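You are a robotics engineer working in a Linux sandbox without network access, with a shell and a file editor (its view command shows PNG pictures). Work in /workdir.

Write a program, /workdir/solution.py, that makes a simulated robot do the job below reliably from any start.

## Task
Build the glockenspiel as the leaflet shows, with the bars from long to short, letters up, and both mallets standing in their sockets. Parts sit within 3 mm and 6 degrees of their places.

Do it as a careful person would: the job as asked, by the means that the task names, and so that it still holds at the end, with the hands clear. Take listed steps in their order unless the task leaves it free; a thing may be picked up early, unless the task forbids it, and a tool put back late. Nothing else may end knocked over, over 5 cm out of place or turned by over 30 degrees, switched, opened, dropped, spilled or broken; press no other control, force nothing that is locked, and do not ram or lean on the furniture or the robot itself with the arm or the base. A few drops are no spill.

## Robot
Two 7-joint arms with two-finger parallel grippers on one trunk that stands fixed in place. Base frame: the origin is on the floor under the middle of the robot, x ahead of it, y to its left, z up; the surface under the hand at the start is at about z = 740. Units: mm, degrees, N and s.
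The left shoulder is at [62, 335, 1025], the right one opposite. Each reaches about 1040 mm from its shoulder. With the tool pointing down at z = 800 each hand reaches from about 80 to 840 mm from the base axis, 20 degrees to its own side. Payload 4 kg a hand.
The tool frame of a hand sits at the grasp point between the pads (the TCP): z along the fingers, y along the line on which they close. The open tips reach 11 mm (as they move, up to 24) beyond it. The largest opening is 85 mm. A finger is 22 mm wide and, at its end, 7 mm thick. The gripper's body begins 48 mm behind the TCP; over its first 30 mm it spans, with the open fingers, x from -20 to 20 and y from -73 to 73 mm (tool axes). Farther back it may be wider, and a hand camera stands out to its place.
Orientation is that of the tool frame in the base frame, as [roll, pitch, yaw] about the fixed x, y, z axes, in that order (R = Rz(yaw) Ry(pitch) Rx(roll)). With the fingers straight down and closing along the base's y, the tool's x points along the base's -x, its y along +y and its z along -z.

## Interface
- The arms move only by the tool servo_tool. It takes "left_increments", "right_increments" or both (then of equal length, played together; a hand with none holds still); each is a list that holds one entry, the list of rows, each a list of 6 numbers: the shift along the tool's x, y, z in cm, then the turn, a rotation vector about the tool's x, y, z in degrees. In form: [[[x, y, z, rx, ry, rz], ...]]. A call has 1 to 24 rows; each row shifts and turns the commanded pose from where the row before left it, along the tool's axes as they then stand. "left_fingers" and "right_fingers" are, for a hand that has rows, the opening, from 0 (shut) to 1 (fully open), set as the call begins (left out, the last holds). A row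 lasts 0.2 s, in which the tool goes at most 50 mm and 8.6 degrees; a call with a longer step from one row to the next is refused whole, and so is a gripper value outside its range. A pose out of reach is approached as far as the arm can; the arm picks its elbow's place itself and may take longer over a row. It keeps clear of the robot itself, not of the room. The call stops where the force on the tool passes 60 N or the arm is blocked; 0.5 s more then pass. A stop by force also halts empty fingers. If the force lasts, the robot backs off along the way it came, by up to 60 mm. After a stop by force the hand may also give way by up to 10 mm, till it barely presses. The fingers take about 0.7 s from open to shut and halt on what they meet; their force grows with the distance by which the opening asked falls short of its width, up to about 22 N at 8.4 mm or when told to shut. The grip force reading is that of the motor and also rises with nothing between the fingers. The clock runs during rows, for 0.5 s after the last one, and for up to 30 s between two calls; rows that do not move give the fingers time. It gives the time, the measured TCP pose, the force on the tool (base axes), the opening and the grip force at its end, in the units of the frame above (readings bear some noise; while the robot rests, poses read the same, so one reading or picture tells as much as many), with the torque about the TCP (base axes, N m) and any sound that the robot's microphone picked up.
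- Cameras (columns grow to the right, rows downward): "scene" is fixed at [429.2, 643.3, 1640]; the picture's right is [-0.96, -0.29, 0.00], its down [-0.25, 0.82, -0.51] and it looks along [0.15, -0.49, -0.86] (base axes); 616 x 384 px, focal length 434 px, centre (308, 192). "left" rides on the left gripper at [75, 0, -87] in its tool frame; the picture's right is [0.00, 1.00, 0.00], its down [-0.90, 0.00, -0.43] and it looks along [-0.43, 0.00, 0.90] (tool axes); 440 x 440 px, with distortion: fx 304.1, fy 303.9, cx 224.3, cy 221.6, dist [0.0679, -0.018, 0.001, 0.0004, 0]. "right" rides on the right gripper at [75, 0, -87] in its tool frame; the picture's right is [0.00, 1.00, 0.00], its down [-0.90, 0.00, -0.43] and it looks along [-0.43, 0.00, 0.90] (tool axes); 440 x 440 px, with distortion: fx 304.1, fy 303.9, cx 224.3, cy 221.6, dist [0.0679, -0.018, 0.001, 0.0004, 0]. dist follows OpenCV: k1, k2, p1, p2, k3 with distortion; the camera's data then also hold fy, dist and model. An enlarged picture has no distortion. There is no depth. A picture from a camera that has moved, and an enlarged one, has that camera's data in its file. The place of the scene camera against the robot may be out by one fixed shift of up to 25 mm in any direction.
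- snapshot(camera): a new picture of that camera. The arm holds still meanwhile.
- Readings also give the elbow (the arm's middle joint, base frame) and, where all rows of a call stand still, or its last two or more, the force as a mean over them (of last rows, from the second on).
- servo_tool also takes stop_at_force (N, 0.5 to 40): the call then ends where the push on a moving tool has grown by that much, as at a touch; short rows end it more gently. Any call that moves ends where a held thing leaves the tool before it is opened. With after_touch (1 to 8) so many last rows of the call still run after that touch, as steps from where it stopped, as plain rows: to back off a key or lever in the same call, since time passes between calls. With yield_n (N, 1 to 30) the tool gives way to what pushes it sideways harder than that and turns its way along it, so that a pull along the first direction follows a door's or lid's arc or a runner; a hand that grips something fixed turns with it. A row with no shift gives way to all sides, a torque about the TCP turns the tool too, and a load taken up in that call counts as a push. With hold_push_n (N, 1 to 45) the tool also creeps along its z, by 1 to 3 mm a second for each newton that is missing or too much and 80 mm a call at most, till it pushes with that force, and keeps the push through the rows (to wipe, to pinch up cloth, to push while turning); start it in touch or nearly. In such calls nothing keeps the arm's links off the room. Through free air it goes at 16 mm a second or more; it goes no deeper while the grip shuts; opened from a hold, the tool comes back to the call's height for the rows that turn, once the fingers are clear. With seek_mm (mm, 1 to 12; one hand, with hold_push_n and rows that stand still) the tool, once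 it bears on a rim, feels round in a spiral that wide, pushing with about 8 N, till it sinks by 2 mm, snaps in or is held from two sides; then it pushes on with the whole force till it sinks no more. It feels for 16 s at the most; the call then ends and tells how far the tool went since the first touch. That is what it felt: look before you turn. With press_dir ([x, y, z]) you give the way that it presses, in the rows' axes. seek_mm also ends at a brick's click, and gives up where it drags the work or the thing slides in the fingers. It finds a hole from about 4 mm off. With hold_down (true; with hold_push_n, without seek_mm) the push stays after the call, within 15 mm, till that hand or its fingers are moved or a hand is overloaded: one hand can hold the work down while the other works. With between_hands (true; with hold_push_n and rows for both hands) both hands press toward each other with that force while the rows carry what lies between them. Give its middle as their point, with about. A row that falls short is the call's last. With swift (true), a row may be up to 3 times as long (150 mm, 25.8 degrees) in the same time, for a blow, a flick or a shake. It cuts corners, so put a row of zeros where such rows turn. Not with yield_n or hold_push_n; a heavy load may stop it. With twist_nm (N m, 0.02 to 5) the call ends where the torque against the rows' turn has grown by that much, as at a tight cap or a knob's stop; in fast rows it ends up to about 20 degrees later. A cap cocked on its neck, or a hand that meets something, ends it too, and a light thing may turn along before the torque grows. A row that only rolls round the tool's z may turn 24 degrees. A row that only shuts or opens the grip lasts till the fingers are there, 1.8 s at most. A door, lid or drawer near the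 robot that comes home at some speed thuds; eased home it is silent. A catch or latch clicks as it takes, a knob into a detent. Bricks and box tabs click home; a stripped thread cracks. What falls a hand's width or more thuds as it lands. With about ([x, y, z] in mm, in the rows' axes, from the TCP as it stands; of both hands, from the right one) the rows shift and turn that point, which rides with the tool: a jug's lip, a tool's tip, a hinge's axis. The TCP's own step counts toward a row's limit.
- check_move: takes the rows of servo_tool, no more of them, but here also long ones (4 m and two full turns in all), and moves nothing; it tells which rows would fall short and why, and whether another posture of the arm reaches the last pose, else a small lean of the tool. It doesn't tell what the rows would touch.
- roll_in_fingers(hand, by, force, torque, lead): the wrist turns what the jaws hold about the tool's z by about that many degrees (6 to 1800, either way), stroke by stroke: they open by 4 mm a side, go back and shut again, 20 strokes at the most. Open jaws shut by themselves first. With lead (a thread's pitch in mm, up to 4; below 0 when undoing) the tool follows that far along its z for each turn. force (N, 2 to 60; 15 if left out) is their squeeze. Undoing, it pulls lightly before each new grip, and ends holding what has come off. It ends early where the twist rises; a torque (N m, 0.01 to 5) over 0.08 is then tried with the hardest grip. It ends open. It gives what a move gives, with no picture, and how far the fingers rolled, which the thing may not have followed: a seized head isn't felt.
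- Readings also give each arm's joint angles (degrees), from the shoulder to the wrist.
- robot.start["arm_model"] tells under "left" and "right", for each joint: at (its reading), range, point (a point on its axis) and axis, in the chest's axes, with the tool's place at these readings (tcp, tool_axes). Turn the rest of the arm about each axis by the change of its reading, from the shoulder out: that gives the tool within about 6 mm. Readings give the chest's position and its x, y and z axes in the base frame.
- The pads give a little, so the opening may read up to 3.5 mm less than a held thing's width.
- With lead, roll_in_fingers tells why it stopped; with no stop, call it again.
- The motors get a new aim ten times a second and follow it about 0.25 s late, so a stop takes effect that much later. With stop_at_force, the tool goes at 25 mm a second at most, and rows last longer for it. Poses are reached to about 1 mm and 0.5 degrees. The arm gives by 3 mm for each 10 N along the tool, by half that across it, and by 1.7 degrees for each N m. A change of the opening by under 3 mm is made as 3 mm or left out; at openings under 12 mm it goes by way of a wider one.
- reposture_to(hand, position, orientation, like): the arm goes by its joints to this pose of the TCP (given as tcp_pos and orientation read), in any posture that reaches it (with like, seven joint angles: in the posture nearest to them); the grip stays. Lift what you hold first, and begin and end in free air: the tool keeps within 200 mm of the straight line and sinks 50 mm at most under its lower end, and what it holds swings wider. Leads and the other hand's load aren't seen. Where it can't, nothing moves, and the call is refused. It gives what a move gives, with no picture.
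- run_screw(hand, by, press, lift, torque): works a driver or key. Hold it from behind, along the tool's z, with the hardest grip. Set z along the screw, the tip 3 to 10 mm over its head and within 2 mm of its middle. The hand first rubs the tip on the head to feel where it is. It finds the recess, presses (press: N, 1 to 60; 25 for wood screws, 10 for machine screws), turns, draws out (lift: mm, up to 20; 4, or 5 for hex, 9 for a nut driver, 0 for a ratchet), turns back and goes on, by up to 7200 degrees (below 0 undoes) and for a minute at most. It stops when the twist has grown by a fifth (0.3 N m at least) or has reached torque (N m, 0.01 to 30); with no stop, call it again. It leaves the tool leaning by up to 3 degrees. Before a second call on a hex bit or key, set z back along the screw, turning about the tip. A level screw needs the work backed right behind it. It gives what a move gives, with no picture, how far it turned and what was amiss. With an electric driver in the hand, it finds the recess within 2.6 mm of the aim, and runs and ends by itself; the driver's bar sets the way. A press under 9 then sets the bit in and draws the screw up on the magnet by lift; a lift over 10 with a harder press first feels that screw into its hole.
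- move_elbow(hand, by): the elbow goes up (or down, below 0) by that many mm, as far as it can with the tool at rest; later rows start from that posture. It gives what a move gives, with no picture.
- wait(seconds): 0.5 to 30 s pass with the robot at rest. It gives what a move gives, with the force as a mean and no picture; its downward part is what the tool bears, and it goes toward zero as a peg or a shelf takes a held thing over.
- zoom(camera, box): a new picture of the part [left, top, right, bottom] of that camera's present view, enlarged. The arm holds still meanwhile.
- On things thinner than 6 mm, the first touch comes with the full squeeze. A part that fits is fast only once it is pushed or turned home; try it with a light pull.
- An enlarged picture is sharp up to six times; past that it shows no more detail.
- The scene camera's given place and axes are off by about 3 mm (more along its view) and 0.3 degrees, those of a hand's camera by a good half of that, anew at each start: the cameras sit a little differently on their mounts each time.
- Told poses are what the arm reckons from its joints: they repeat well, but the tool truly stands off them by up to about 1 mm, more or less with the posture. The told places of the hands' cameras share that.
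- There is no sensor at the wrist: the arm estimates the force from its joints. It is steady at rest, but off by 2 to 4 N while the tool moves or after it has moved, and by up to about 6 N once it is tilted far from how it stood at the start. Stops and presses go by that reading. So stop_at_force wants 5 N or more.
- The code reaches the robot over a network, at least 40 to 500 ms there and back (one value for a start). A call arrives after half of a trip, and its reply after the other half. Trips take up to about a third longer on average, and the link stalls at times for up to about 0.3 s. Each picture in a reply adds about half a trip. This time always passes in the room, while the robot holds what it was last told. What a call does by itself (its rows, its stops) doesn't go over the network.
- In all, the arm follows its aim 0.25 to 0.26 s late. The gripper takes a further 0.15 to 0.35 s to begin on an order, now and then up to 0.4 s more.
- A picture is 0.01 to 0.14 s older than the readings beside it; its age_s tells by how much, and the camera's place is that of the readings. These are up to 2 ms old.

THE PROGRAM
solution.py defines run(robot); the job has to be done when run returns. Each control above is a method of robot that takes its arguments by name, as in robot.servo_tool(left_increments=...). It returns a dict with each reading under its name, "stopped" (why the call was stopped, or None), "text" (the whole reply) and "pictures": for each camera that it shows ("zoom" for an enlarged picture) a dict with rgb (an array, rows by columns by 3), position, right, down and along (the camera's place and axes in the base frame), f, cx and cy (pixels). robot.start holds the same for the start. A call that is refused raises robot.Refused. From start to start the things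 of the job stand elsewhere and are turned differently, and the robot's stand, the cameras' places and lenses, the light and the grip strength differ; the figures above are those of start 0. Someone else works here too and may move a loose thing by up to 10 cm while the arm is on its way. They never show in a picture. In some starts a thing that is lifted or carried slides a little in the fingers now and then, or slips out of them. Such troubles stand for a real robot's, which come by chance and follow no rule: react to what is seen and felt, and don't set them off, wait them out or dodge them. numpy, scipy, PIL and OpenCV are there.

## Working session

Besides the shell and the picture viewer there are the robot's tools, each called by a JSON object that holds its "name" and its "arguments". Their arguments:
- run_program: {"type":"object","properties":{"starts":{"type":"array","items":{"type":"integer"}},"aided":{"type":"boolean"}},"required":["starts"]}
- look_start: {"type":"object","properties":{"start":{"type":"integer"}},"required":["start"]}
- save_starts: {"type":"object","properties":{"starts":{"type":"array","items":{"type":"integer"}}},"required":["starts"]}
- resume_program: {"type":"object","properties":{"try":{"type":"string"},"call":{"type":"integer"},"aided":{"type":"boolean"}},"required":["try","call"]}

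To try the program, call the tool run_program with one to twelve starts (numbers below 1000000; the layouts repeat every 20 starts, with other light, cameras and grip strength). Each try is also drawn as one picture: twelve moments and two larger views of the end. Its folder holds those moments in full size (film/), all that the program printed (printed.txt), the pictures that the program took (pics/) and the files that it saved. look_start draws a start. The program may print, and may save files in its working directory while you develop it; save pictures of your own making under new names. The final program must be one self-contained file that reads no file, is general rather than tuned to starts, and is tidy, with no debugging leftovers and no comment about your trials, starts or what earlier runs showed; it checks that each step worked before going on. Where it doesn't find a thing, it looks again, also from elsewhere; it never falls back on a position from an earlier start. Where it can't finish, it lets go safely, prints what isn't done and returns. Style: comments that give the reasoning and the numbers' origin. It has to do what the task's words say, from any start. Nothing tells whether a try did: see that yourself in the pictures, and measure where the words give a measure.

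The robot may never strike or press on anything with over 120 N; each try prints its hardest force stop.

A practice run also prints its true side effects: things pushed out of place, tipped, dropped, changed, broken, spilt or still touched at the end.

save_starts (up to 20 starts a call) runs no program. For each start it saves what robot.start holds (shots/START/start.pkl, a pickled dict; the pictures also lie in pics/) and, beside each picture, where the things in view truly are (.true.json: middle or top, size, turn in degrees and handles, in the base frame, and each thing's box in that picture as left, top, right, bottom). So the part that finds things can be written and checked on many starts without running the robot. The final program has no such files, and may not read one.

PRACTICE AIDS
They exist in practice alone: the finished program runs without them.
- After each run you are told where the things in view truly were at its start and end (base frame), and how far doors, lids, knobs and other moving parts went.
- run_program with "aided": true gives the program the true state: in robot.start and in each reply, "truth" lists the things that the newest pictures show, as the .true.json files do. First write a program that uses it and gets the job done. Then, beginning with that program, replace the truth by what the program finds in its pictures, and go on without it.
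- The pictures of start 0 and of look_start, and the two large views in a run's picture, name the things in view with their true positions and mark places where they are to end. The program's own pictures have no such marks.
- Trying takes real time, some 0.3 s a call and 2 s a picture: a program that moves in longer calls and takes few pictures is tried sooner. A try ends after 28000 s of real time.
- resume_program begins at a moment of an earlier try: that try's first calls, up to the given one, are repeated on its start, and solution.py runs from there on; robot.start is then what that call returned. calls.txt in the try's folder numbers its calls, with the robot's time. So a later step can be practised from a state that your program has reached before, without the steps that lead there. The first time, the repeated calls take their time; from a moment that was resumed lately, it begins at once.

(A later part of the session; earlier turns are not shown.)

```bash
cd /workdir && sed -n 1,360p src/4_build.py
```

```text
# ---------------------------------------------------------------- building

TRAVEL = TABLE + 115        # TCP height at which finger tips and loads clear the tallest pins by 30 mm
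# A hand keeps this far ahead of the trunk's axis, and goes no farther than this to its own side,
# where furniture may stand, or to the other, where the other hand is parked.
TRUNK, ROOM, ACROSS = 160.0, 640.0, 340.0


def grasp(flip, lean, depth, along=0.0):
    """A tool pose in a part's axes.  The hand leans towards its camera by `lean`, and the lowest corner of
    its 22 mm wide finger tips lies `depth` under the part's origin."""
    sine = np.sin(np.radians(lean))
    return pose(yaw=flip) @ pose(along - 10 * sine, 0, 11 * abs(sine) - depth, pitch=lean) @ pose(z=finger_reach(15)) @ DOWN


def lifted(tool, height):
    return raised(tool, max(0, height - tool[2, 3]))


def forward(tool, distance):
    """The tool, shifted level towards its camera's side."""
    return pose(*distance * pose(yaw=heading(tool))[:3, 0]) @ tool


def threading(entry, circling):
    """A part's poses from 2.5 mm over `entry`, where it meets its pins or socket, to 4.5 mm under that.
    The chamfers catch about 1.2 mm; circling on the way down widens that."""
    radius, steps = (.8, 19) if circling else (0, 7)
    return [pose(*radius * np.sin(np.pi * t) * pose(yaw=1080 * t)[:2, 0], 2.5 - 7 * t) @ entry for t in np.linspace(0, 1, steps)]


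def swung(at, end, rise, aside=0.0):
    """A rail's pose, turned about the hole at one end so that the other end goes up and aside."""
    hole = Rail.holes[end]
    return at @ pose(*hole, *np.degrees(np.array([aside, rise]) / (2 * hole[0]))) @ pose(*-hole)


class Builder:
    def __init__(self, robot):
        self.arms = [Arm(robot, side) for side in ('left', 'right')]
        self.frame, self.frame_at = Frame(), None
        self.sights = [arm.picture(robot.start['pictures'][arm.side]) for arm in self.arms]     # wide views, newest first
        self.back = 0.0         # the farthest x at which a part was seen; the leaflet stands behind that
        self.active = None      # the arm at work; the other one is parked
        self.last_seen = None   # where the part at hand was last known to be
        self.rest = None        # its pose, if it is known to lie well: flat, free and at a known height
        self.refuted = []       # where a close look did not find it
        self.taken_at = None    # the tool's pose when it last picked a part up
        self.homes = []         # the places on the ribs where it and earlier parts of its kind lay at first
        self.standing = []      # the seats at which a mallet has been let go

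    # ------------------------------------------------------------ getting about

    def crowding(self, arm, tool):
        """Cost of coming near what is round the work.  The leaflet leans back by 25 degrees and is 280 mm tall."""
        balls, radii = apply(tool, Arm.BULK[:, :3]), Arm.BULK[:, 3]
        ahead, outwards, heights = balls[:, 0], balls[:, 1] * np.sign(arm.shoulder[1]), balls[:, 2] - TABLE
        into_leaflet = (ahead + radii - self.back - .45 * heights)[heights - radii < 280].max(initial=0)
        clear = ((heights - radii > MAT + RIBS) & (ahead - radii > TRUNK)
                 & (outwards + radii < ROOM) & (outwards - radii > -ACROSS)).all()
        return into_leaflet / 10 if clear and into_leaflet < 30 else np.inf

    def cost(self, arm, *tools):
        return sum(arm.strain(tool) + self.crowding(arm, tool) for tool in tools)

    def safe_height(self, arm):
        """TCP height at which finger tips and load clear the pins.  A mallet's tip hangs 85 mm lower."""
        return TRAVEL + 85 * (arm.load is not None and isinstance(arm.load[0], Mallet))

    def overhead(self, arm, tool):
        """The tool, lifted to clear the standing mallets too; upright if the wrist cannot lean so far up there."""
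        high = lifted(tool, self.safe_height(arm) + 125)
        return high if np.isfinite(arm.strain(high)) else pose(*high[:3, 3], yaw=heading(high)) @ DOWN

    def near_mallets(self, arm, tool):
        """Whether the hand or its load would come within 25 mm of a standing mallet's axis."""
        balls = [*Arm.BULK, (0, 0, 0, 25 + arm.opening / 3)]
        if arm.load:
            balls += [(*apply(arm.load[1], point), HEAD_RADIUS) for point in np.linspace(Mallet.tip, Mallet.head, 8)]
        balls = np.array(balls)
        for seat in self.standing:
            x, y, z = (apply(tool, balls[:, :3]) - apply(self.frame_at @ seat, Mallet.head)).T
            if (np.linalg.norm([x, y, np.maximum(z, 0)], axis=0) < balls[:, 3] + 25).any():
                return True
        return False

    def travel(self, arm, goal, opening=None):
        """Straight up, across and straight down.  No higher than needed, in case the load should slip."""
        route = [lifted(tool, self.safe_height(arm)) for tool in (arm.aim, goal)]
        if any(self.near_mallets(arm, tool) for tool in arm.way(*route, 15, arm.last_joint)[0]):
            route[1:1] = [self.overhead(arm, tool) for tool in route]
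        arm.move(*route, goal, opening=opening)

    def park(self, arm):
        """An arm that does not get to its parking place smoothly takes a new posture."""
        with tolerated():
            if arm.bent_back:
                arm.move(self.overhead(arm, arm.aim))
            else:
                self.travel(arm, arm.parking @ pose(yaw=-arm.bearing(arm.parking) - np.clip(arm.last_joint, -60, 60)))
            if not arm.bent_back:
                return
        with tolerated():
            arm.reposture(arm.parking)

    def use(self, arm):
        """Only one arm works at a time."""
        if self.active not in (None, arm):
            self.park(self.active)
        self.active = arm
        if arm.bent_back and not arm.load:
            self.park(arm)

    # ------------------------------------------------------------ finding things

    def survey(self, x, y, turn=0, count=1, arms=None):
        """New wide views with (x, y) in the part of the picture that the fingers leave free.
        A second one is taken 100 mm to the side of the first, to give depth."""
        options = []
        for arm in arms or [arm for arm in self.arms if arm.load] or self.arms:
            for yaw, lean, side in product(range(0, 360, 30), (0, -15, -25), (100, -100)):
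                tool = pose(x, y, TABLE + 20, yaw, lean) @ DOWN @ pose(*(-380 * unit((-.2, 0, 1)) - Arm.CAMERA))
                tools = [tool, tool @ pose(y=side)][:count]
                cost = self.cost(arm, *tools) + abs(abs(wrap(yaw)) - turn) / 30 - lean / 25 + (arm is not self.active)
                options.append((cost, arm, tools))
        cost, arm, tools = min(options, key=lambda option: option[0])
        if np.isinf(cost):
            return []
        self.use(arm)
        pictures = []
        for tool in tools:
            try:
                self.travel(arm, tool, opening=None if arm.load else 85)
            except FellShort:       # the view from where the hand got to is of use as well
                pass
            pictures.append(arm.look())
        self.sights.insert(0, pictures[0])
        return pictures

    def spot(self, groups, shapes, near=None):
        """The best match in these single pictures or pairs, as (shape, pose).  What has been taken away since, or
        put on the frame, is left out; from a wrong height or one pin farther on it would still match."""
        best = 0, None
        for pictures in groups:
            picture = pictures[0]
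            for shape in shapes:
                taken = picture.stale + [self.frame_at @ seat for part, seat in self.frame.fitted if part.name == shape.name]
                for score, at in locate(picture, shape) if len(pictures) == 1 else hunt(pictures, shape):
                    apart = [np.abs(offset(other, picture.slid(at, other[2, 3]))) for other in taken]
                    refuted = sum(np.linalg.norm((at - other)[:3, 3]) < 15 for other in self.refuted)
                    if score < .55 or refuted > 2 or any(x < 30 and y < 9 for x, y, *_ in apart):
                        continue
                    # Of two things alike, the upright one comes first; but after a mishap, the one that it befell.
                    fallen = isinstance(shape, FallenRail)
                    score += -.4 * fallen if near is None else .3 * fallen - min(np.linalg.norm((at - near)[:2, 3]) / 400, .5)
                    if score > best[0]:
                        turned = isinstance(shape, Bar) and letter_side(picture, shape, at) < 0
                        best = score, (shape, at @ pose(yaw=180 * turned))
            if best[0] > .8:
                break
        return best[1]

    def find(self, shapes, near=None):
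        """Goes through the wide views at hand, then takes new ones: round the place where the thing
        was last known to be, and all over the table, from two sides."""
        places = [(x, y) for y in (-300, 0, 330) for x in (480, 640, 330)]
        if near is None:
            if found := self.spot([[picture] for picture in self.sights], shapes):
                return found
            places.sort(key=lambda place: np.hypot(place[0] - 560, place[1] / 4))
            views = []
        else:
            places.sort(key=lambda place: np.linalg.norm(place - near[:2, 3]))
            views = [(*near[:2, 3], turn) for turn in (0, 90)]
        for view in views + [(*place, turn) for turn in (0, 90) for place in places]:
            pictures = self.survey(*view, count=1 if shapes[0] is self.frame else 2)    # a part may have fallen on something
            if found := pictures and self.spot([pictures], shapes, near):
                return found
        raise Missing(f'the {shapes[0].name} is not to be seen')

    def find_frame(self):
        _, self.frame_at = self.find([self.frame], self.frame_at)
        self.note_extent(self.frame, self.frame_at)

    def gauge(self, arm):
        """The frame surely stands on the table.  As far as it seems not to, the camera sits off its told place."""
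        for picture in self.survey(*self.frame_at[:2, 3], arms=[arm]):
            if self.see_frame(picture, [], doubt=6):
                too_high = self.frame_at[2, 3] - TABLE
                arm.lower_camera(picture, too_high)
                self.frame_at = raised(self.frame_at, -too_high)

    def note_extent(self, shape, at):
        for middle, half in shape.solids_at(at):
            self.back = max(self.back, middle[0, 3] + np.abs(middle[0, :3]) @ half)

    def see_load(self, arm, picture):
        """Measures how the part sits in the fingers.  It may have slid or swivelled between the pads."""
        part, held = arm.load
        # A mallet's slope hardly shows from this side, so the one at which it was taken counts for more.
        doubts = (3, .5, 2, 0, .15, .1) if isinstance(part, Mallet) else (3, 2, 2, .1, 2, 1)
        at, quality = fit(picture, part, align(picture, part, arm.tool @ held, (6, doubts[1] * 1.5, 3, 0, 0, 0)), doubts)
        if quality < .75:
            wider = fit(picture, part, align(picture, part, arm.tool @ held, (12, 0, 6, 0, 20, 0)), (4, 2, 3, .1, 4, 1))
            if wider[1] > quality + .15:
                at, quality = wider
        if quality < .5:
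            raise Setback(f'the {part.name} is not to be made out in the fingers')
        arm.load = part, np.linalg.inv(arm.tool) @ at
        return at

    def see_frame(self, picture, solids, doubt=2):
        """Measures the frame in this picture.  Tells whether it still stands about where it stood.
        doubt: how far off the table it may seem to stand; with none, it keeps the height last seen."""
        start = raised(self.frame_at, TABLE - self.frame_at[2, 3]) if doubt else self.frame_at
        solids = [(middle, half + 1.5) for middle, half in solids]      # edges right beside a part are blurred by it
        at, quality = refine(picture, self.frame, start, (8, 8, 0, 0, 0, 1.5), (3, 3, doubt, 0, 0, 1), solids)
        if quality > .6:
            self.frame_at = at
        return quality > .6

    # ------------------------------------------------------------ choosing a grasp

    def depth(self, part):
        """A bar that is not known to lie free is held by its own sides only: another one may lie under it."""
        return 1 if isinstance(part, Bar) and self.rest is None else part.depth

    def grasps(self, part, along=0.0):
        """The grasps that suit a part, each with a cost: a leaning hand reaches farther but holds less well."""
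        if isinstance(part, FallenRail):    # round the middle pin, 5 mm clear of the felt, and down to a touch
            return [(grasp(90, lean, 3, 8 + 5 + 11 + lean / 6), abs(lean - 10) / 10) for lean in (20, 10, 0)]
        return [(grasp(flip, lean, self.depth(part), along * (flip % 180 == 0)),
                 abs(lean) / (6 if isinstance(part, Rail) else 10) + (lean > 0))
                for flip in part.flips for lean in (0, -10, -20, -28, -35, 10, 20)]

    def seating_grasps(self, part):
        if isinstance(part, Mallet):        # leaning towards the head, the hand still slopes down once it is upright
            return [(grasp(0, lean, part.depth), abs(lean - 25) / 10) for lean in (25, 15, 5)]
        return self.grasps(part)

    def placing(self, arm, part, seat, hold):
        """The easiest of the turns with which a part, held like this, goes onto its seat, as (cost, turn)."""
        if isinstance(part, Mallet):
            turns = [(0, pose(roll=angle)) for angle in range(0, 360, 15)]
        elif isinstance(part, Rail):
            turns = [(0, pose(yaw=angle)) for angle in (0, 180)]
        else:       # each degree of roll gains 5 mm of reach; at 7 the holes still have half their play
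            turns = [(abs(angle) / 2, pose(roll=angle)) for angle in (0, 4, -4, 7, -7)]
        options = [(np.inf, None)]
        for cost, turn in turns:
            tool = self.frame_at @ seat @ turn @ hold
            # A mallet that already stands has to be ahead of the fingers or beside them.
            if all((self.frame_at @ other - tool)[:2, 3] @ unit(tool[:2, 2]) > 5 for other in self.standing if other is not seat):
                options.append((cost + self.cost(arm, tool, self.outlook(part, tool)), turn))
        return min(options, key=lambda option: option[0])

    def hover(self, part, tool):
        """Where the hand, on its way to a grasp, sees the whole part."""
        if isinstance(part, Bar):
            return raised(tool, 65)
        if isinstance(part, Rail):
            return forward(raised(tool, 150), 30)
        upright = pose(*tool[:3, 3], yaw=heading(tool)) @ DOWN      # leaning towards its camera, it would look past it
        return forward(raised(upright, 100), 5) if isinstance(part, Mallet) else forward(raised(upright, 170), -40)

    def outlook(self, part, tool):
        """Where the hand, on its way to a seat, sees it past the fingers and the load."""
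        if isinstance(part, Mallet):
            return forward(raised(tool, 70), -90) @ pose(y=30, pitch=-20)
        if isinstance(part, Rail):      # over the trough, with one end of the frame in view
            towards_middle = -(np.linalg.inv(self.frame_at) @ tool)[1, 3] * self.frame_at[:3, 1]
            return pose(*towards_middle) @ forward(raised(tool, 110), 50)
        return forward(raised(tool, 38), -30)

    def laying(self, arm, hold, places):
        """The easiest of these places to lay a part down at, as (cost, place).  The first ones are preferred."""
        options = [(self.cost(arm, place @ hold) + rank / 10, place) for rank, place in enumerate(places)]
        return min(options, key=lambda option: option[0], default=(np.inf, None))

    def plan(self, part, at, grasps, then):
        """The arm and the grasp that take the part from `at` most easily, or None if there are none.
        then(arm, grasp) is the cost of what follows."""
        best, choice = np.inf, None
        for arm, (hold, cost) in product(self.arms, grasps):
            cost += self.cost(arm, at @ hold, self.hover(part, at @ hold)) + .5 * (arm is not self.active)
            if cost < best and (cost := cost + then(arm, hold)) < best:
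                best, choice = cost, (arm, hold)
        return choice

    # ------------------------------------------------------------ taking a part

    def inspect(self, arm, part, at, hold):
        """Looks from just above whether the part still lies there.  Gives its exact pose, and the picture."""
        self.use(arm)
        for sight in self.sights:
            sight.stale.append(at)
        self.travel(arm, self.hover(part, squared(at) @ hold), opening=part.width + (9 if isinstance(part, FallenRail) else 14))
        picture = arm.look()
        lies_well = self.rest is not None
        tilt = 0 if lies_well else 4
        seen, quality = refine(picture, part, at, (9, 9, 0, 0, 0, 3), (4, 4, 4, tilt, tilt, 2))
        # What lies among other things has a less clean outline, but two wide views have already agreed on it.
        if quality < (.7 if lies_well else .4 if np.linalg.norm((seen - at)[:3, 3]) < 5 else .55):
            self.refuted.append(at)
            raise Setback(f'the {part.name} no longer lies where it was seen')
        too_high = seen[2, 3] - at[2, 3]
        if lies_well and isinstance(part, Mallet):      # too slim to show its distance well
            seen, _ = fit(picture, part, raised(seen, -too_high), (4, 4, 0, 0, 0, 2))
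        elif lies_well and abs(too_high) < 3.5:         # half a rib's height; less is the camera's error
            arm.lower_camera(picture, too_high)
            seen = raised(seen, -too_high)
        return seen, picture

    def seize(self, arm, part, at, hold):
        """Comes in square to the part, by feel, and shuts the fingers on it."""
        start, slow, goal = (at @ pose(z=height) @ hold for height in (32, 10, 0))
        arm.move(start)
        if arm.feel(slow, 4) or arm.feel(goal, 1.5):
            if (arm.tool - goal)[:3, 3] @ at[:3, 2] > 9:
                raise Setback(f'something is in the way of the fingers at the {part.name}')
            arm.move(pose(*1.5 * at[:3, 2]) @ arm.aim)      # the tips go out by a millimetre as they shut
        arm.grip(0)
        if abs(arm.opening - part.width) > 1.5:             # a pin is 2.2 mm thinner than a mallet
            raise Setback(f'the fingers missed the {part.name}')
        # The flat pads have centred and squared the part.
        off = offset(np.eye(4), np.linalg.inv(arm.tool) @ goal)
        arm.load = part, nudge(off * (1, 0, 1, 0, 1, 0)) @ np.linalg.inv(hold)

    def pick(self, arm, part, at, hold):
        self.seize(arm, part, squared(at), hold)
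        self.taken_at = arm.aim
        arm.move(raised(arm.aim, 45))

    def check_hold(self, arm):
        """Measures a part that has just been lifted.  What the camera sees off centre is its own error."""
        self.see_load(arm, arm.look())
        part, held = arm.load
        if not isinstance(part, Mallet):
            arm.mount[1] -= held[1, 3]
            arm.load = part, pose(y=-held[1, 3]) @ held

    def release(self, arm):
        """Opens just enough and draws the fingers back along their own line."""
        part, arm.load = arm.load[0], None
        arm.grip(part.width + 10)
        arm.move(arm.aim @ pose(z=-55 if isinstance(part, Mallet) else -25))

    # ------------------------------------------------------------ putting right what lies badly

    def free_spots(self, part):
        """A few poses on bare table, with room for the fingers, near to where both arms reach best."""
        room = np.array([(x, y, 0) for x in np.arange(*(part.ends[:, 0] + (-10, 14)), 4) for y in range(-40, 41, 4)
                         if abs(y) < 18 or abs(x) < 45])
        views = []
        for picture in self.survey(self.frame_at[0, 3] - 40, 0) + self.survey(self.frame_at[0, 3] + 80, 0):
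            _, saturation, brightness = cv2.split(picture.hsv)
            white = (saturation < .15) & (brightness > .65 * np.percentile(brightness, 85))     # light shade passes too
            views.append((picture, np.float32(white)))
        free = []
        for x, y, yaw in sorted(product(range(340, 700, 15), range(-210, 211, 15), range(-90, 90, 15)),
```

```bash
cd /workdir && sed -n 361,700p src/4_build.py
```

```text
                                key=lambda spot: np.hypot(spot[0] - 440, spot[1]) + abs(spot[2]) / 3):
            points = apply(pose(x, y, TABLE, yaw), room)
            bare = sum(picture.sample(white, points[None]) for picture, white in views)
            if np.min(bare) > .5 and points[:, 0].max() < self.back:        # the leaflet is white too
                free += [pose(x, y, TABLE + part.rests[1], yaw + turn, part.slope) for turn in (0, 180)]
            if len(free) >= 16:
                break
        return free

    def rib_places(self):
        return [home @ pose(yaw=turn) for home in self.homes for turn in (0, 180)]

    def lay_down(self, arm, places):
        """Lays the held part down, by feel, at the easiest of these places.  Tells whether one was in reach."""
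        part, held = arm.load
        hold = part.landing @ np.linalg.inv(held)
        cost, place = self.laying(arm, hold, places)
        if np.isinf(cost):
            return False
        self.travel(arm, raised(place @ hold, 32))
        if not arm.feel(raised(place @ hold, 8), 4):
            arm.feel(raised(place @ hold, -1.5), 1.2)
        arm.check_load()
        self.rest = self.last_seen = place
        self.release(arm)
        return True

    def put_back(self, arm):
        """Lets go of the held part, by feel, where it was taken."""
        self.travel(arm, raised(self.taken_at, 45))
        arm.feel(self.taken_at, 2)
        self.rest, self.last_seen = None, arm.tool
        self.release(arm)

    def shift(self, part, at, along, ribs_first):
        """Moves a part to where it can be taken well: to the ribs, which give the fingers a deep hold, or to a
        free spot on the table.  Tells whether an arm could reach both the part and such a place."""
        shape = RailByPin() if isinstance(part, Rail) else part
        for on_ribs in (ribs_first, not ribs_first):
            places = self.rib_places() if on_ribs else self.free_spots(part)
            if choice := self.plan(shape, squared(at), self.grasps(shape, along),
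                                   lambda arm, hold: self.laying(arm, shape.landing @ hold, places)[0]):
                arm, hold = choice
                self.pick(arm, shape, self.inspect(arm, shape, at, hold)[0], hold)
                if not self.lay_down(arm, places):
                    self.put_back(arm)
                return True
        return False

    def turn_over(self, bar, at):
        """A bar that lies on its face goes from hand to hand: one takes it near an end and lets it hang,
        and the other takes it from the front.  Tells whether one of the arms could reach it for that."""
        choice = self.plan(bar, at, [(grasp(flip, 0, self.depth(bar), -31), 0) for flip in (0, 180)], lambda arm, hold: 0)
        if not choice:
            return False
        giver, hold = choice
        taker, = (arm for arm in self.arms if arm is not giver)
        self.pick(giver, bar, self.inspect(giver, bar, at, hold)[0], hold)
        self.park(giver)
        # Both hands lie 5 degrees short of level, cameras down.  This posture keeps the elbows up and off the furniture.
        posture, hold = (0, 45, 0, 115, -85, 90, 0), grasp(0, -10, bar.depth)
        giver.reposture(pose(460, 0, TABLE + 260, yaw=90 * np.sign(giver.shoulder[1]), pitch=85) @ DOWN, posture)
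        try:
            front = self.see_load(giver, giver.look()) @ pose(z=BAR_THICK, roll=180)
            front = front @ pose(yaw=180 * (front[2, 0] > 0))
            taker.reposture(front @ pose(z=140) @ hold, posture)
            taker.move(front @ pose(z=65) @ hold, opening=bar.width + 14)
            picture = taker.look()
            front, quality = refine(picture, bar, front, (6, 6, 0, 0, 0, 3), (4, 4, 4, 0, 1, 1))
            side = letter_side(picture, bar, front)
            if quality < .6 or not side:
                raise Setback(f'the front of the {bar.name} does not show')
            self.seize(taker, bar, front, hold)
            taker.load, self.active = (bar, taker.load[1] @ pose(yaw=90 - 90 * side)), taker
            self.release(giver)
        finally:
            idle = giver if self.active is taker else taker
            idle.move(idle.aim @ pose(z=-70), opening=bar.width + 14)
            for arm in (idle, self.active):
                arm.reposture(arm.parking)
        return True

    def fetch(self, part, seat, attempt):
        """Finds the part and takes it in a grasp that also suits its seat.  Tells whether it is in hand: a part
        that lies badly is first laid down better."""
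        shape, at = self.find([part, FallenRail()] if isinstance(part, Rail) else [part], self.last_seen)
        self.note_extent(shape, at)
        self.last_seen = at
        flat = shape is part and not aslant(at)
        if attempt == 0 and flat and abs(at[2, 3] - TABLE - part.rests[0]) < 5:
            self.rest = raised(levelled(at), TABLE + part.rests[0] - at[2, 3])
            self.homes.insert(0, self.rest)
        # The tries vary, so that none is stuck with what hindered the last: a rib or a pin in the fingers' way,
        # a part that only seems to lie well enough, or something else that has come to lie at its home.
        along, direct, ribs_first = (0, 0, -25, 25)[attempt % 4], flat and attempt % 2, attempt < 6
        known = [self.rest] if self.rest is not None else self.homes if direct else []
        self.rest = next((place for place in known if flat and np.linalg.norm((at - place)[:3, 3]) < 15), None)
        if self.rest is not None:       # height and slope are known better than they are seen
            at = pose(*at[:2, 3], yaw=heading(at) - heading(self.rest)) @ pose(*-self.rest[:2, 3]) @ self.rest
        elif not (direct and isinstance(part, Bar)) and self.shift(shape, at, along, ribs_first):
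            return False
        elif not flat:
            raise Setback(f'the {part.name} cannot be moved to a free spot')
        for _ in range(2):              # the close look may show the letter the other way round
            choice = self.plan(part, at, self.seating_grasps(part), lambda arm, hold: self.placing(arm, part, seat, hold)[0])
            if not choice:
                break
            arm, hold = choice
            at, picture = self.inspect(arm, part, at, hold)
            side = letter_side(picture, part, at) if isinstance(part, Bar) else 1
            if side > 0:
                self.pick(arm, part, at, hold)
                self.check_hold(arm)
                return True
            if side == 0:
                if self.turn_over(part, at):
                    return True
                break
            at = at @ pose(yaw=180)
        if not self.shift(part, at, along, ribs_first=False):       # no arm reaches both the part and its seat
            raise Setback(f'the {part.name} is out of reach')
        return False

    # ------------------------------------------------------------ putting it on

    def exact_seat(self, picture, part, seat, solids):
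        """A bar goes by the pins themselves, as each rail has a third of a millimetre of play on its dowels."""
        if not isinstance(part, Bar):
            return self.frame_at @ seat
        pins = []
        for rail, place in self.frame.fitted[:2]:
            at, _ = fit(picture, rail, self.frame_at @ place, (.3, .3, .05, 0, 0, .06), solids + self.frame.solids_at(self.frame_at))
            pins.append(apply(at, (Rail.pins[part.index], 0, FELT_TOP)))
        x, y, _ = pins[0] - pins[1]
        return pose(*np.mean(pins, 0), yaw=np.degrees(np.arctan2(y, x)))

    def swing_on(self, arm, level):
        """The wrist's play alone puts a rail's far end off by more than its chamfer catches.  So with one end on
        its dowel, the other is lowered while it swings to and fro.  Tells whether the rail then lies level;
        if an end still stood on its dowel, pushing on would wedge the other."""
        end = 0
        for aside in (3, 4.5, 6):
            hold = np.linalg.inv(arm.load[1])
            way = [swung(level, end, 6.5 - 7 * t, aside * np.sin(6 * np.pi * t)) @ hold for t in np.linspace(0, 1, 24)]
            if arm.follow(way, 9):
                return False
            arm.check_load()
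            heights = apply(self.see_load(arm, arm.look()), Rail.holes)[:, 2]
            if np.ptp(heights) < 4:     # an end on its dowel is 9 mm higher than the other
                return True
            end = heights.argmin()
        return False

    def thread(self, arm, goal, attempt):
        """Lowers the held part over its pins or into its socket.  Tells whether it got far enough down."""
        part, held = arm.load
        hold, is_rail = np.linalg.inv(held), isinstance(part, Rail)
        # Heights over the seat: where the part meets its pins or socket, how far down it is sent, how far it has to get.
        if isinstance(part, Mallet):
            points, entry, end, needed = part.tip[None], SOCKET_DEPTH, -6, 8
        elif is_rail:       # a rail that is let go before it is down may jam aslant
            points, entry, end, needed = part.holes, DOWEL_TOP - WALL_TOP, -3.5, 3
        else:               # the bars lie 4.5 mm apart, so the finger tips have to stay over the neighbour's top
            corners = apply(goal @ hold, [(x, y, finger_reach(BAR_WIDTH)) for x in (-11, 11) for y in (-17, 17)])
            under = TABLE + part.seat[2, 3] - corners[:, 2].min()
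            points, entry = part.holes, PIN_TOP - FELT_TOP
            end, needed = max(under, 2) + BAR_THICK + .5, entry - 3
        way = threading(raised(goal, entry), circling=is_rail or attempt > 0)
        tools = [(swung(at, 0, 6.5) if is_rail else at) @ hold for at in way]
        arm.move(*([raised(tools[0], 28)] if arm.aim[2, 3] > tools[0][2, 3] + 15 else []), raised(tools[0], 7))
        trim = arm.creep(tools[0], apply(held, points[:1] if is_rail else points))
        if not arm.follow([trim @ tool for tool in tools[1:]], 9) and (not is_rail or self.swing_on(arm, trim @ way[-1])):
            arm.feel(trim @ raised(goal, end) @ np.linalg.inv(arm.load[1]), 1.2, 9)
        arm.check_load()
        at = arm.tool @ held if isinstance(part, Mallet) else self.see_load(arm, arm.look())
        error = apply(at, points) - apply(goal, points)
        down = (error[:, 2] < needed).all() and np.linalg.norm(error[:, :2], axis=1).max() < 3
        if not down and not isinstance(part, Mallet):       # pulled up aslant, it would wedge and lift the frame
            arm.move(raised(goal, entry + 2) @ np.linalg.inv(arm.load[1]))
        return down

    def see_foot(self, arm, goal):
        """Where the held mallet meets the height of the socket's top, or None if it does not end there.
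        How far away the tip is hardly shows in a picture, but once it stands on the rim its height tells."""
        top = pose(*apply(goal, Mallet.tip + (SOCKET_DEPTH, 0, 0)), yaw=heading(arm.tool))
        picture = arm.look(around=arm.look().project(top[:3, 3]))
        at, quality = refine(picture, Foot(), top, (8, 3, 0, 0, 0, 0), (2, 2, 0, 0, 0, 0))
        return at[:3, 3] if quality > .5 else None

    def insert(self, arm, part, seat, attempt):
        """Carries the part to its seat and threads it on.  Tells whether it went on; if not, it is still held."""
        hold = np.linalg.inv(arm.load[1])
        cost, turn = self.placing(arm, part, seat, hold)
        if np.isinf(cost):
            raise Setback(f'the {part.name} cannot be put on as it is held')
        self.travel(arm, self.outlook(part, self.frame_at @ seat @ turn @ hold))
        picture = arm.look()
        solids = part.solids_at(self.see_load(arm, picture))
        if not self.see_frame(picture, solids):
            self.find_frame()
            return False
        goal = self.exact_seat(picture, part, seat, solids) @ turn
        down = self.thread(arm, goal, attempt)
        for _ in range(3 if isinstance(part, Mallet) else 0):
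            foot = self.see_foot(arm, goal)
            if down or foot is None:        # beside the socket it would go down as far, but show more of itself
                down = down and foot is not None
                break
            shift = (foot - apply(arm.tool @ arm.load[1], part.tip)) * (1, 1, 0)
            arm.load = part, np.linalg.inv(arm.tool) @ pose(*shift) @ arm.tool @ arm.load[1]
            arm.move(raised(arm.aim, 8))
            down = self.thread(arm, goal, attempt)
        if not down:
            arm.move(raised(arm.aim, 45))
            if abs((arm.load[1] @ hold)[2, 0]) > np.sin(np.radians(5)):
                raise Setback(f'the {part.name} has swivelled in the fingers')
        return down

    def shows_seated(self, picture, part, seat, doubt):
        """Whether frame and part, each measured in this picture, belong together."""
        if not self.see_frame(picture, part.solids_at(self.frame_at @ seat), doubt):
            return False
        wanted, solids = self.frame_at @ seat, self.frame.solids_at(self.frame_at)
        if isinstance(part, Mallet):    # it leans by 2 degrees, as far as the socket's play lets it
            at, quality = refine(picture, part, wanted, (0, 4, 4, 0, 2, 2), (2, 2, 2, 0, 1, 1), solids)
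            points, room = [part.tip, part.head], (6, 11)
        else:
            at, quality = fit(picture, part, wanted, (2, 2, 2, 2, 2, 1), solids)
            points, room = part.holes, 4.5      # a part that has missed its pins lies 15 mm high or 5 mm aside
        return quality > .6 and (np.linalg.norm(apply(at, points) - apply(wanted, points), axis=1) < room).all()

    def seated(self, arm, part, seat):
        """Lets go and tells whether the part stays on its seat.  A no is checked from two more sides."""
        view, self.last_seen = self.outlook(part, arm.aim), self.frame_at @ seat
        if isinstance(part, Mallet):
            self.standing.append(seat)
        with tolerated():
            self.release(arm)
            for tool in (view, raised(view, 30) @ pose(y=20)):
                arm.move(tool, opening=60)
                if self.shows_seated(arm.look(), part, seat, doubt=0):
                    return True
        self.find_frame()
        return self.shows_seated(self.sights[0], part, seat, doubt=2)

    def put_on(self, part, seat):
        """Tells whether the part got onto its seat."""
        self.last_seen, self.rest, self.refuted = None, None, []
        if not any(type(other) is type(part) for other, _ in self.frame.fitted):
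            self.homes = []
        searches = 0
        for attempt in range(14):
            try:
                if self.active and self.active.load:
                    raise Setback(f'the {part.name} is still in hand')
                if not self.fetch(part, seat, attempt):
                    continue
                if not any(self.insert(self.active, part, seat, k) for k in range(4)):
                    raise Setback(f'the {part.name} does not go on')
                if not self.seated(self.active, part, seat):
                    raise Setback(f'the {part.name} does not sit right')
                self.frame.fitted.append((part, seat))
                return True
            except Setback as setback:
                self.clear_up(part, setback)
                searches += isinstance(setback, Missing)
                if searches == 2:
                    break
        return False

    def clear_up(self, part, setback):
        """After a setback: lays back what is still held, and looks whether the frame has moved."""
        print(setback)
        arm = self.active
        if arm is None:
            return
        rest, self.rest = self.rest, None
        try:
            if arm.load:
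                known = ([] if rest is None else [rest]) + self.rib_places()
                if not (self.lay_down(arm, known) or self.lay_down(arm, self.free_spots(arm.load[0]))):
                    self.put_back(arm)
            elif arm.opening < 25:      # shut on nothing, or on something unforeseen: look for the part round here
                self.last_seen = arm.tool
                arm.grip(arm.opening + 10)
            if found := self.spot([[picture] for picture in self.survey(*self.frame_at[:2, 3])], [self.frame]):
                self.frame_at = found[1]
        except Setback as another:
            print(another)
            self.park(arm)

    def withdraw(self):
        """Lets go of what is still held, and takes the hand away."""
        if self.active.load:
            with tolerated():
                self.put_back(self.active)
        self.park(self.active)

    def build(self):
        for arm in self.arms:
            self.park(arm)
        for picture, shape in product(self.sights, (Rail(), Bar(0), Bar(4), Bar(6))):     # the rails and the back row
            for _, at in locate(picture, shape, 2):
                self.note_extent(shape, at)
        try:
            self.find_frame()
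        except Setback as setback:
            print(f'Nothing is built: {setback}')
            return
        for arm in self.arms:
            self.gauge(arm)
        # The mallets lie on the right.  The socket that is farther from there comes first, to stay out of the way.
        sockets = sorted((pose(x, y, SOCKET_TOP - SOCKET_DEPTH - Mallet.tip[0], pitch=-90) for x, y in SOCKETS),
                         key=lambda seat: -np.linalg.norm((self.frame_at @ seat)[:2, 3] - (400, -400)))
        steps = ([(Rail(), seat) for seat in Rail.seats] + [(Bar(k), Bar(k).seat) for k in range(11)]
                 + [(Mallet(), seat) for seat in sockets])
        for part, seat in steps[len(self.frame.fitted):]:
            if not self.put_on(part, seat):
                break
        left = [part.name for part, _ in steps[len(self.frame.fitted):]]
        print('Not put on: ' + ', '.join(left) if left else 'The glockenspiel is built.')


def run(robot):
    builder = Builder(robot)
    builder.build()
    if builder.active:
        builder.withdraw()
```

```bash
cd /workdir && cat src/debug.py && cat tmp/ed.py && cat tmp/ev.sh tmp/sm.sh
```

```text
# ================= development hooks (not part of the final program)
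import pickle as _pk, sys as _sys, traceback as _tb, builtins as _bi, time as _time
_L = open('log.txt', 'w'); _N = [0]; _ST = {'t': 0, 'calls': 0, 'truth': None}
def _log(*a):
    _bi.print('%5.0f' % _ST['t'], *a, file=_L, flush=True)
def print(*a):
    _log('PRINT', *a); _bi.print(*a)
def _desc(s): return (type(s).__name__, getattr(s, 'index', None), [(_desc(p), a) for p, a in getattr(s, 'fitted', [])])
def _mk(d): return globals()[d[0]](*([d[1]] if d[1] is not None else []))
def _f(v): return '[' + ' '.join('%.2f' % x for x in v) + ']'
def _p(T): return '[%.1f %.1f %.1f|%.1f %.1f %.1f]' % (*T[:3, 3], *Rotation.from_matrix(T[:3, :3]).as_euler('xyz', degrees=True))
_look = Arm.look
def _look2(self, around=None):
    pic = _look(self, around); _N[0] += 1; pic.n = _N[0]
    d = dict(pic.__dict__); d['rgb'] = np.float16(d['rgb']); d.pop('hsv'); d['tool'] = self.tool; d['opening'] = self.opening
    _pk.dump(d, open('p%03d.pkl' % pic.n, 'wb')); _log('look', pic.n, self.side, _p(self.tool), self.opening)
    return pic
Arm.look = _look2
_fit = fit; _FITS = []
def fit(picture, shape, at, doubts, solids=()):
    out, q = _fit(picture, shape, at, doubts, solids); n = getattr(picture, 'n', 0); fr = _sys._getframe(1)
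    while fr.f_code.co_name in ('refine', '<genexpr>', '<listcomp>'): fr = fr.f_back
    who = fr.f_code.co_name
    if who not in ('locate', 'hunt'): _log('  fit', n, who, shape.name, 'q=%.2f' % q, _p(out), 'moved', _f(offset(at, out)))
    _FITS.append((n, who, _desc(shape), at, out, q, list(solids), doubts))
    return out, q
_servo = Arm.servo
def _servo2(self, poses, opening=None, **o):
    s = _servo(self, poses, opening, **o); r = self._reply
    _log('servo', _ST['calls'], _sys._getframe(1).f_code.co_name, self.side[0], len(poses), _p(self.tool), 'lag', _f(offset(poses[-1], self.tool)), 'w', self.opening,
         'F', r[self.side + '_contact_force'], 'q', [int(x) for x in r[self.side + '_joint angles']], 'ey', int(r[self.side + '_elbow'][1]), s or '', [l for l in r['text'].split('\n') if 'sound' in l or 'heard' in l] or '')
    return s
Arm.servo = _servo2
_read = Arm.read
def _read2(self, reply):
    self._reply = reply; _ST['t'] = reply.get('t', _ST['t']); _read(self, reply)
Arm.read = _read2
def _trace(name):
    f = getattr(Builder, name)
    def g(self, *a, **k):
        if name in ('put_on', 'insert'):
            _ST.setdefault('states', {})[_ST['calls']] = _pk.dumps(dict(frame_at=self.frame_at, fitted=[(_desc(p), x) for p, x in self.frame.fitted], back=self.back, active=self.active and self.active.side,
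                arms=[dict(mount=m.mount, white=m.white, aim=m.aim, load=m.load and (_desc(m.load[0]), m.load[1])) for m in self.arms], start={k: v for k, v in _ST['start'].items() if k != 'pictures'}))
            _log('STATE', _ST['calls'], name)
        _log('>>', name, *[getattr(x, 'name', getattr(x, 'side', '')) for x in a]); r = f(self, *a, **k)
        if name == 'see_load': _log('   held', _p(a[0].load[1]), 'mount', _f(a[0].mount))
        elif name == 'free_spots': _log('   plan spots', len(r), r and _p(r[0]))
        elif name == 'plan': _log('   plan', r and r[0].side, r and _p(r[1]))
        elif isinstance(r, (bool, np.bool_)): _log('<<', name, r)
        return r
    setattr(Builder, name, g)
for _n in ('put_on', 'inspect', 'lay_down', 'turn_over', 'find', 'shift', 'seize', 'free_spots', 'shows_seated', 'thread', 'swing_on', 'put_back', 'park', 'pick', 'insert', 'seated', 'see_load', 'plan', 'survey'): _trace(_n)
class _Count:
    def __init__(s, r): s.r = r; s.start = r.start; s.Refused = r.Refused
    def __getattr__(s, k):
        f = getattr(s.r, k)
        def g(**a):
            _ST['calls'] += 1; r = f(**a)
            if r.get('truth'): _ST['truth'] = r['truth']
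            return r
        return g
_insert = Builder.insert
def _truth(part):
    T = _ST['truth'] or []; T = T['things'] if isinstance(T, dict) else T
    for t in T:
        if (t['size'][1] == part.length and 'bar' in t['name'] if isinstance(part, Bar) else part.name.split()[-1] in t['name'] and 'board' not in t['name']):
            _log('  TRUTH', t['name'], t['centre'], t['size'], {k: v for k, v in t.items() if k not in ('name', 'centre', 'size', 'box')})
def _insert2(self, arm, part, seat, attempt):
    n = _ST['step']
    if 'DROPS' in globals() and n in DROPS and n not in _ST.setdefault('dropped', set()):
        _ST['dropped'].add(n); rng = np.random.default_rng(int(abs(self.frame_at[0, 3]) * 1000) + n)
        hold = np.linalg.inv(arm.load[1]); turn = self.placing(arm, part, seat, hold)[1]
        goal = self.outlook(part, self.frame_at @ seat @ turn @ hold)
        way = arm.way(*(lifted(t, self.safe_height(arm)) for t in (arm.aim, goal)), 10, arm.last_joint)[0]
        far = rng.uniform(*globals().get('SPAN', (0, 220)))
        k = int(np.argmin([abs(np.linalg.norm((w - way[0])[:3, 3]) - far) for w in way]))
        arm.move(lifted(arm.aim, self.safe_height(arm)), way[k]); _log('DROP', k, len(way), _p(arm.tool @ arm.load[1]))
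        arm.servo([arm.aim], part.width + 14); arm.servo([arm.aim], 0); arm.check_load()
    return _insert(self, arm, part, seat, attempt)
Builder.insert = _insert2
_put_on = Builder.put_on
def _put_on2(self, part, seat):
    global letter_side
    n = _ST['step'] = _ST.get('step', len(self.frame.fitted) - 1) + 1
    if n in globals().get('FLIPS', ()):
        _, at = self.find([part]); self.rest = home = raised(levelled(at), TABLE + RIBS - at[2, 3]); keep = letter_side; letter_side = lambda *a: 1
        try:
            _log('DROP flip'); self.turn_over(part, home); self.lay_down(self.active, [home, home @ pose(yaw=180)])
        except Setback as s: self.clear_up(part, s)
        letter_side = keep
    ok = _put_on(self, part, seat)
    if not ok and 'DROPS' in globals() and n > 1: _log('PRINT FAILED', part.name); return not self.active.load
    return ok
Builder.put_on = _put_on2
_find = Builder.find
def _find2(self, shapes, near=None):
    try: return _find(self, shapes, near)
    finally:
        if near is not None and shapes[0] is not self.frame: _truth(shapes[0])
Builder.find = _find2
_hunt = hunt
def hunt(pictures, shape, count=4):
    r = _hunt(pictures, shape, count); _log('  hunt', [p.n for p in pictures], shape.name, *['%.2f %s' % (q, _p(a)) for q, a in r if q > .3]); return r
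_run = run
def run(robot):
    t0 = _time.time()
    robot = _Count(robot)
    if 'RESUME' in globals():
        S = _pk.loads(_pk.load(open(RESUME[0] + '/states.pkl', 'rb'))[RESUME[1]]); _ST['calls'] = RESUME[1]
        st = dict(S['start']); st.update(robot.wait(seconds=.5)); st['pictures'] = {h: robot.snapshot(camera=h)['pictures'][h] for h in ('left', 'right')}
        robot.start = st; init = Builder.__init__
        def init2(self, r):
            init(self, r); self.frame_at, self.back = S['frame_at'], S['back']; self.frame.fitted = [(_mk(d), x) for d, x in S['fitted']]
            for m, d in zip(self.arms, S['arms']):
                m.mount, m.white, m.aim, m.load = d['mount'], d['white'], d['aim'], d['load'] and (_mk(d['load'][0]), d['load'][1])
                if m.side == S['active']: self.active = m
            self.sights = []; self.standing = [x for p, x in self.frame.fitted if isinstance(p, Mallet)]
        Builder.__init__ = init2
    _ST['start'] = robot.start
    try: _run(robot)
    except Exception: _log(_tb.format_exc()); _bi.print(_tb.format_exc()[-150:])
    _pk.dump(_FITS, open('fits.pkl', 'wb')); _pk.dump(_ST.get('states'), open('states.pkl', 'wb')); _log('real', _time.time() - t0)
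def sub(path, old, new):
    s=open(path).read(); assert s.count(old)==1, (path, s.count(old), old); open(path,'w').write(s.replace(old,new))
def between(path, a, b, new):
    s=open(path).read(); i=s.index(a); j=s.index(b,i); open(path,'w').write(s[:i]+new+s[j:])
P,V,A,B,D=['/workdir/src/%s.py'%n for n in('1_parts','2_vision','3_arm','4_build','debug')]
#!/bin/bash
# ev.sh run start t0 t1 : events only
d=/workdir/runs/$(printf %03d $1)_start$2; awk -v a=${3:-0} -v b=${4:-99999} '$1+0>=a && $1+0<=b' $d/log.txt | grep -E 'PRINT|DROP|TRUTH|hunt|>> (put_on|shift|turn_over|lay_down)|inspect .*q=|Error|File|  plan' | awk '{k=$2 $3; if ($2=="fit" && k==p) next; p=k; print}' | sed 's/ moved.*//; s/  */ /g' | cut -c1-${5:-190}
#!/bin/bash
# sm.sh run start from to width: compact log of one start
d=/workdir/runs/$(printf %03d $1)_start$2; awk -v a=${3:-0} -v b=${4:-99999} '$1+0>=a && $1+0<=b' $d/log.txt | grep -v -e ' locate ' -e '>> see_load' -e STATE | cut -c1-${5:-200}
```

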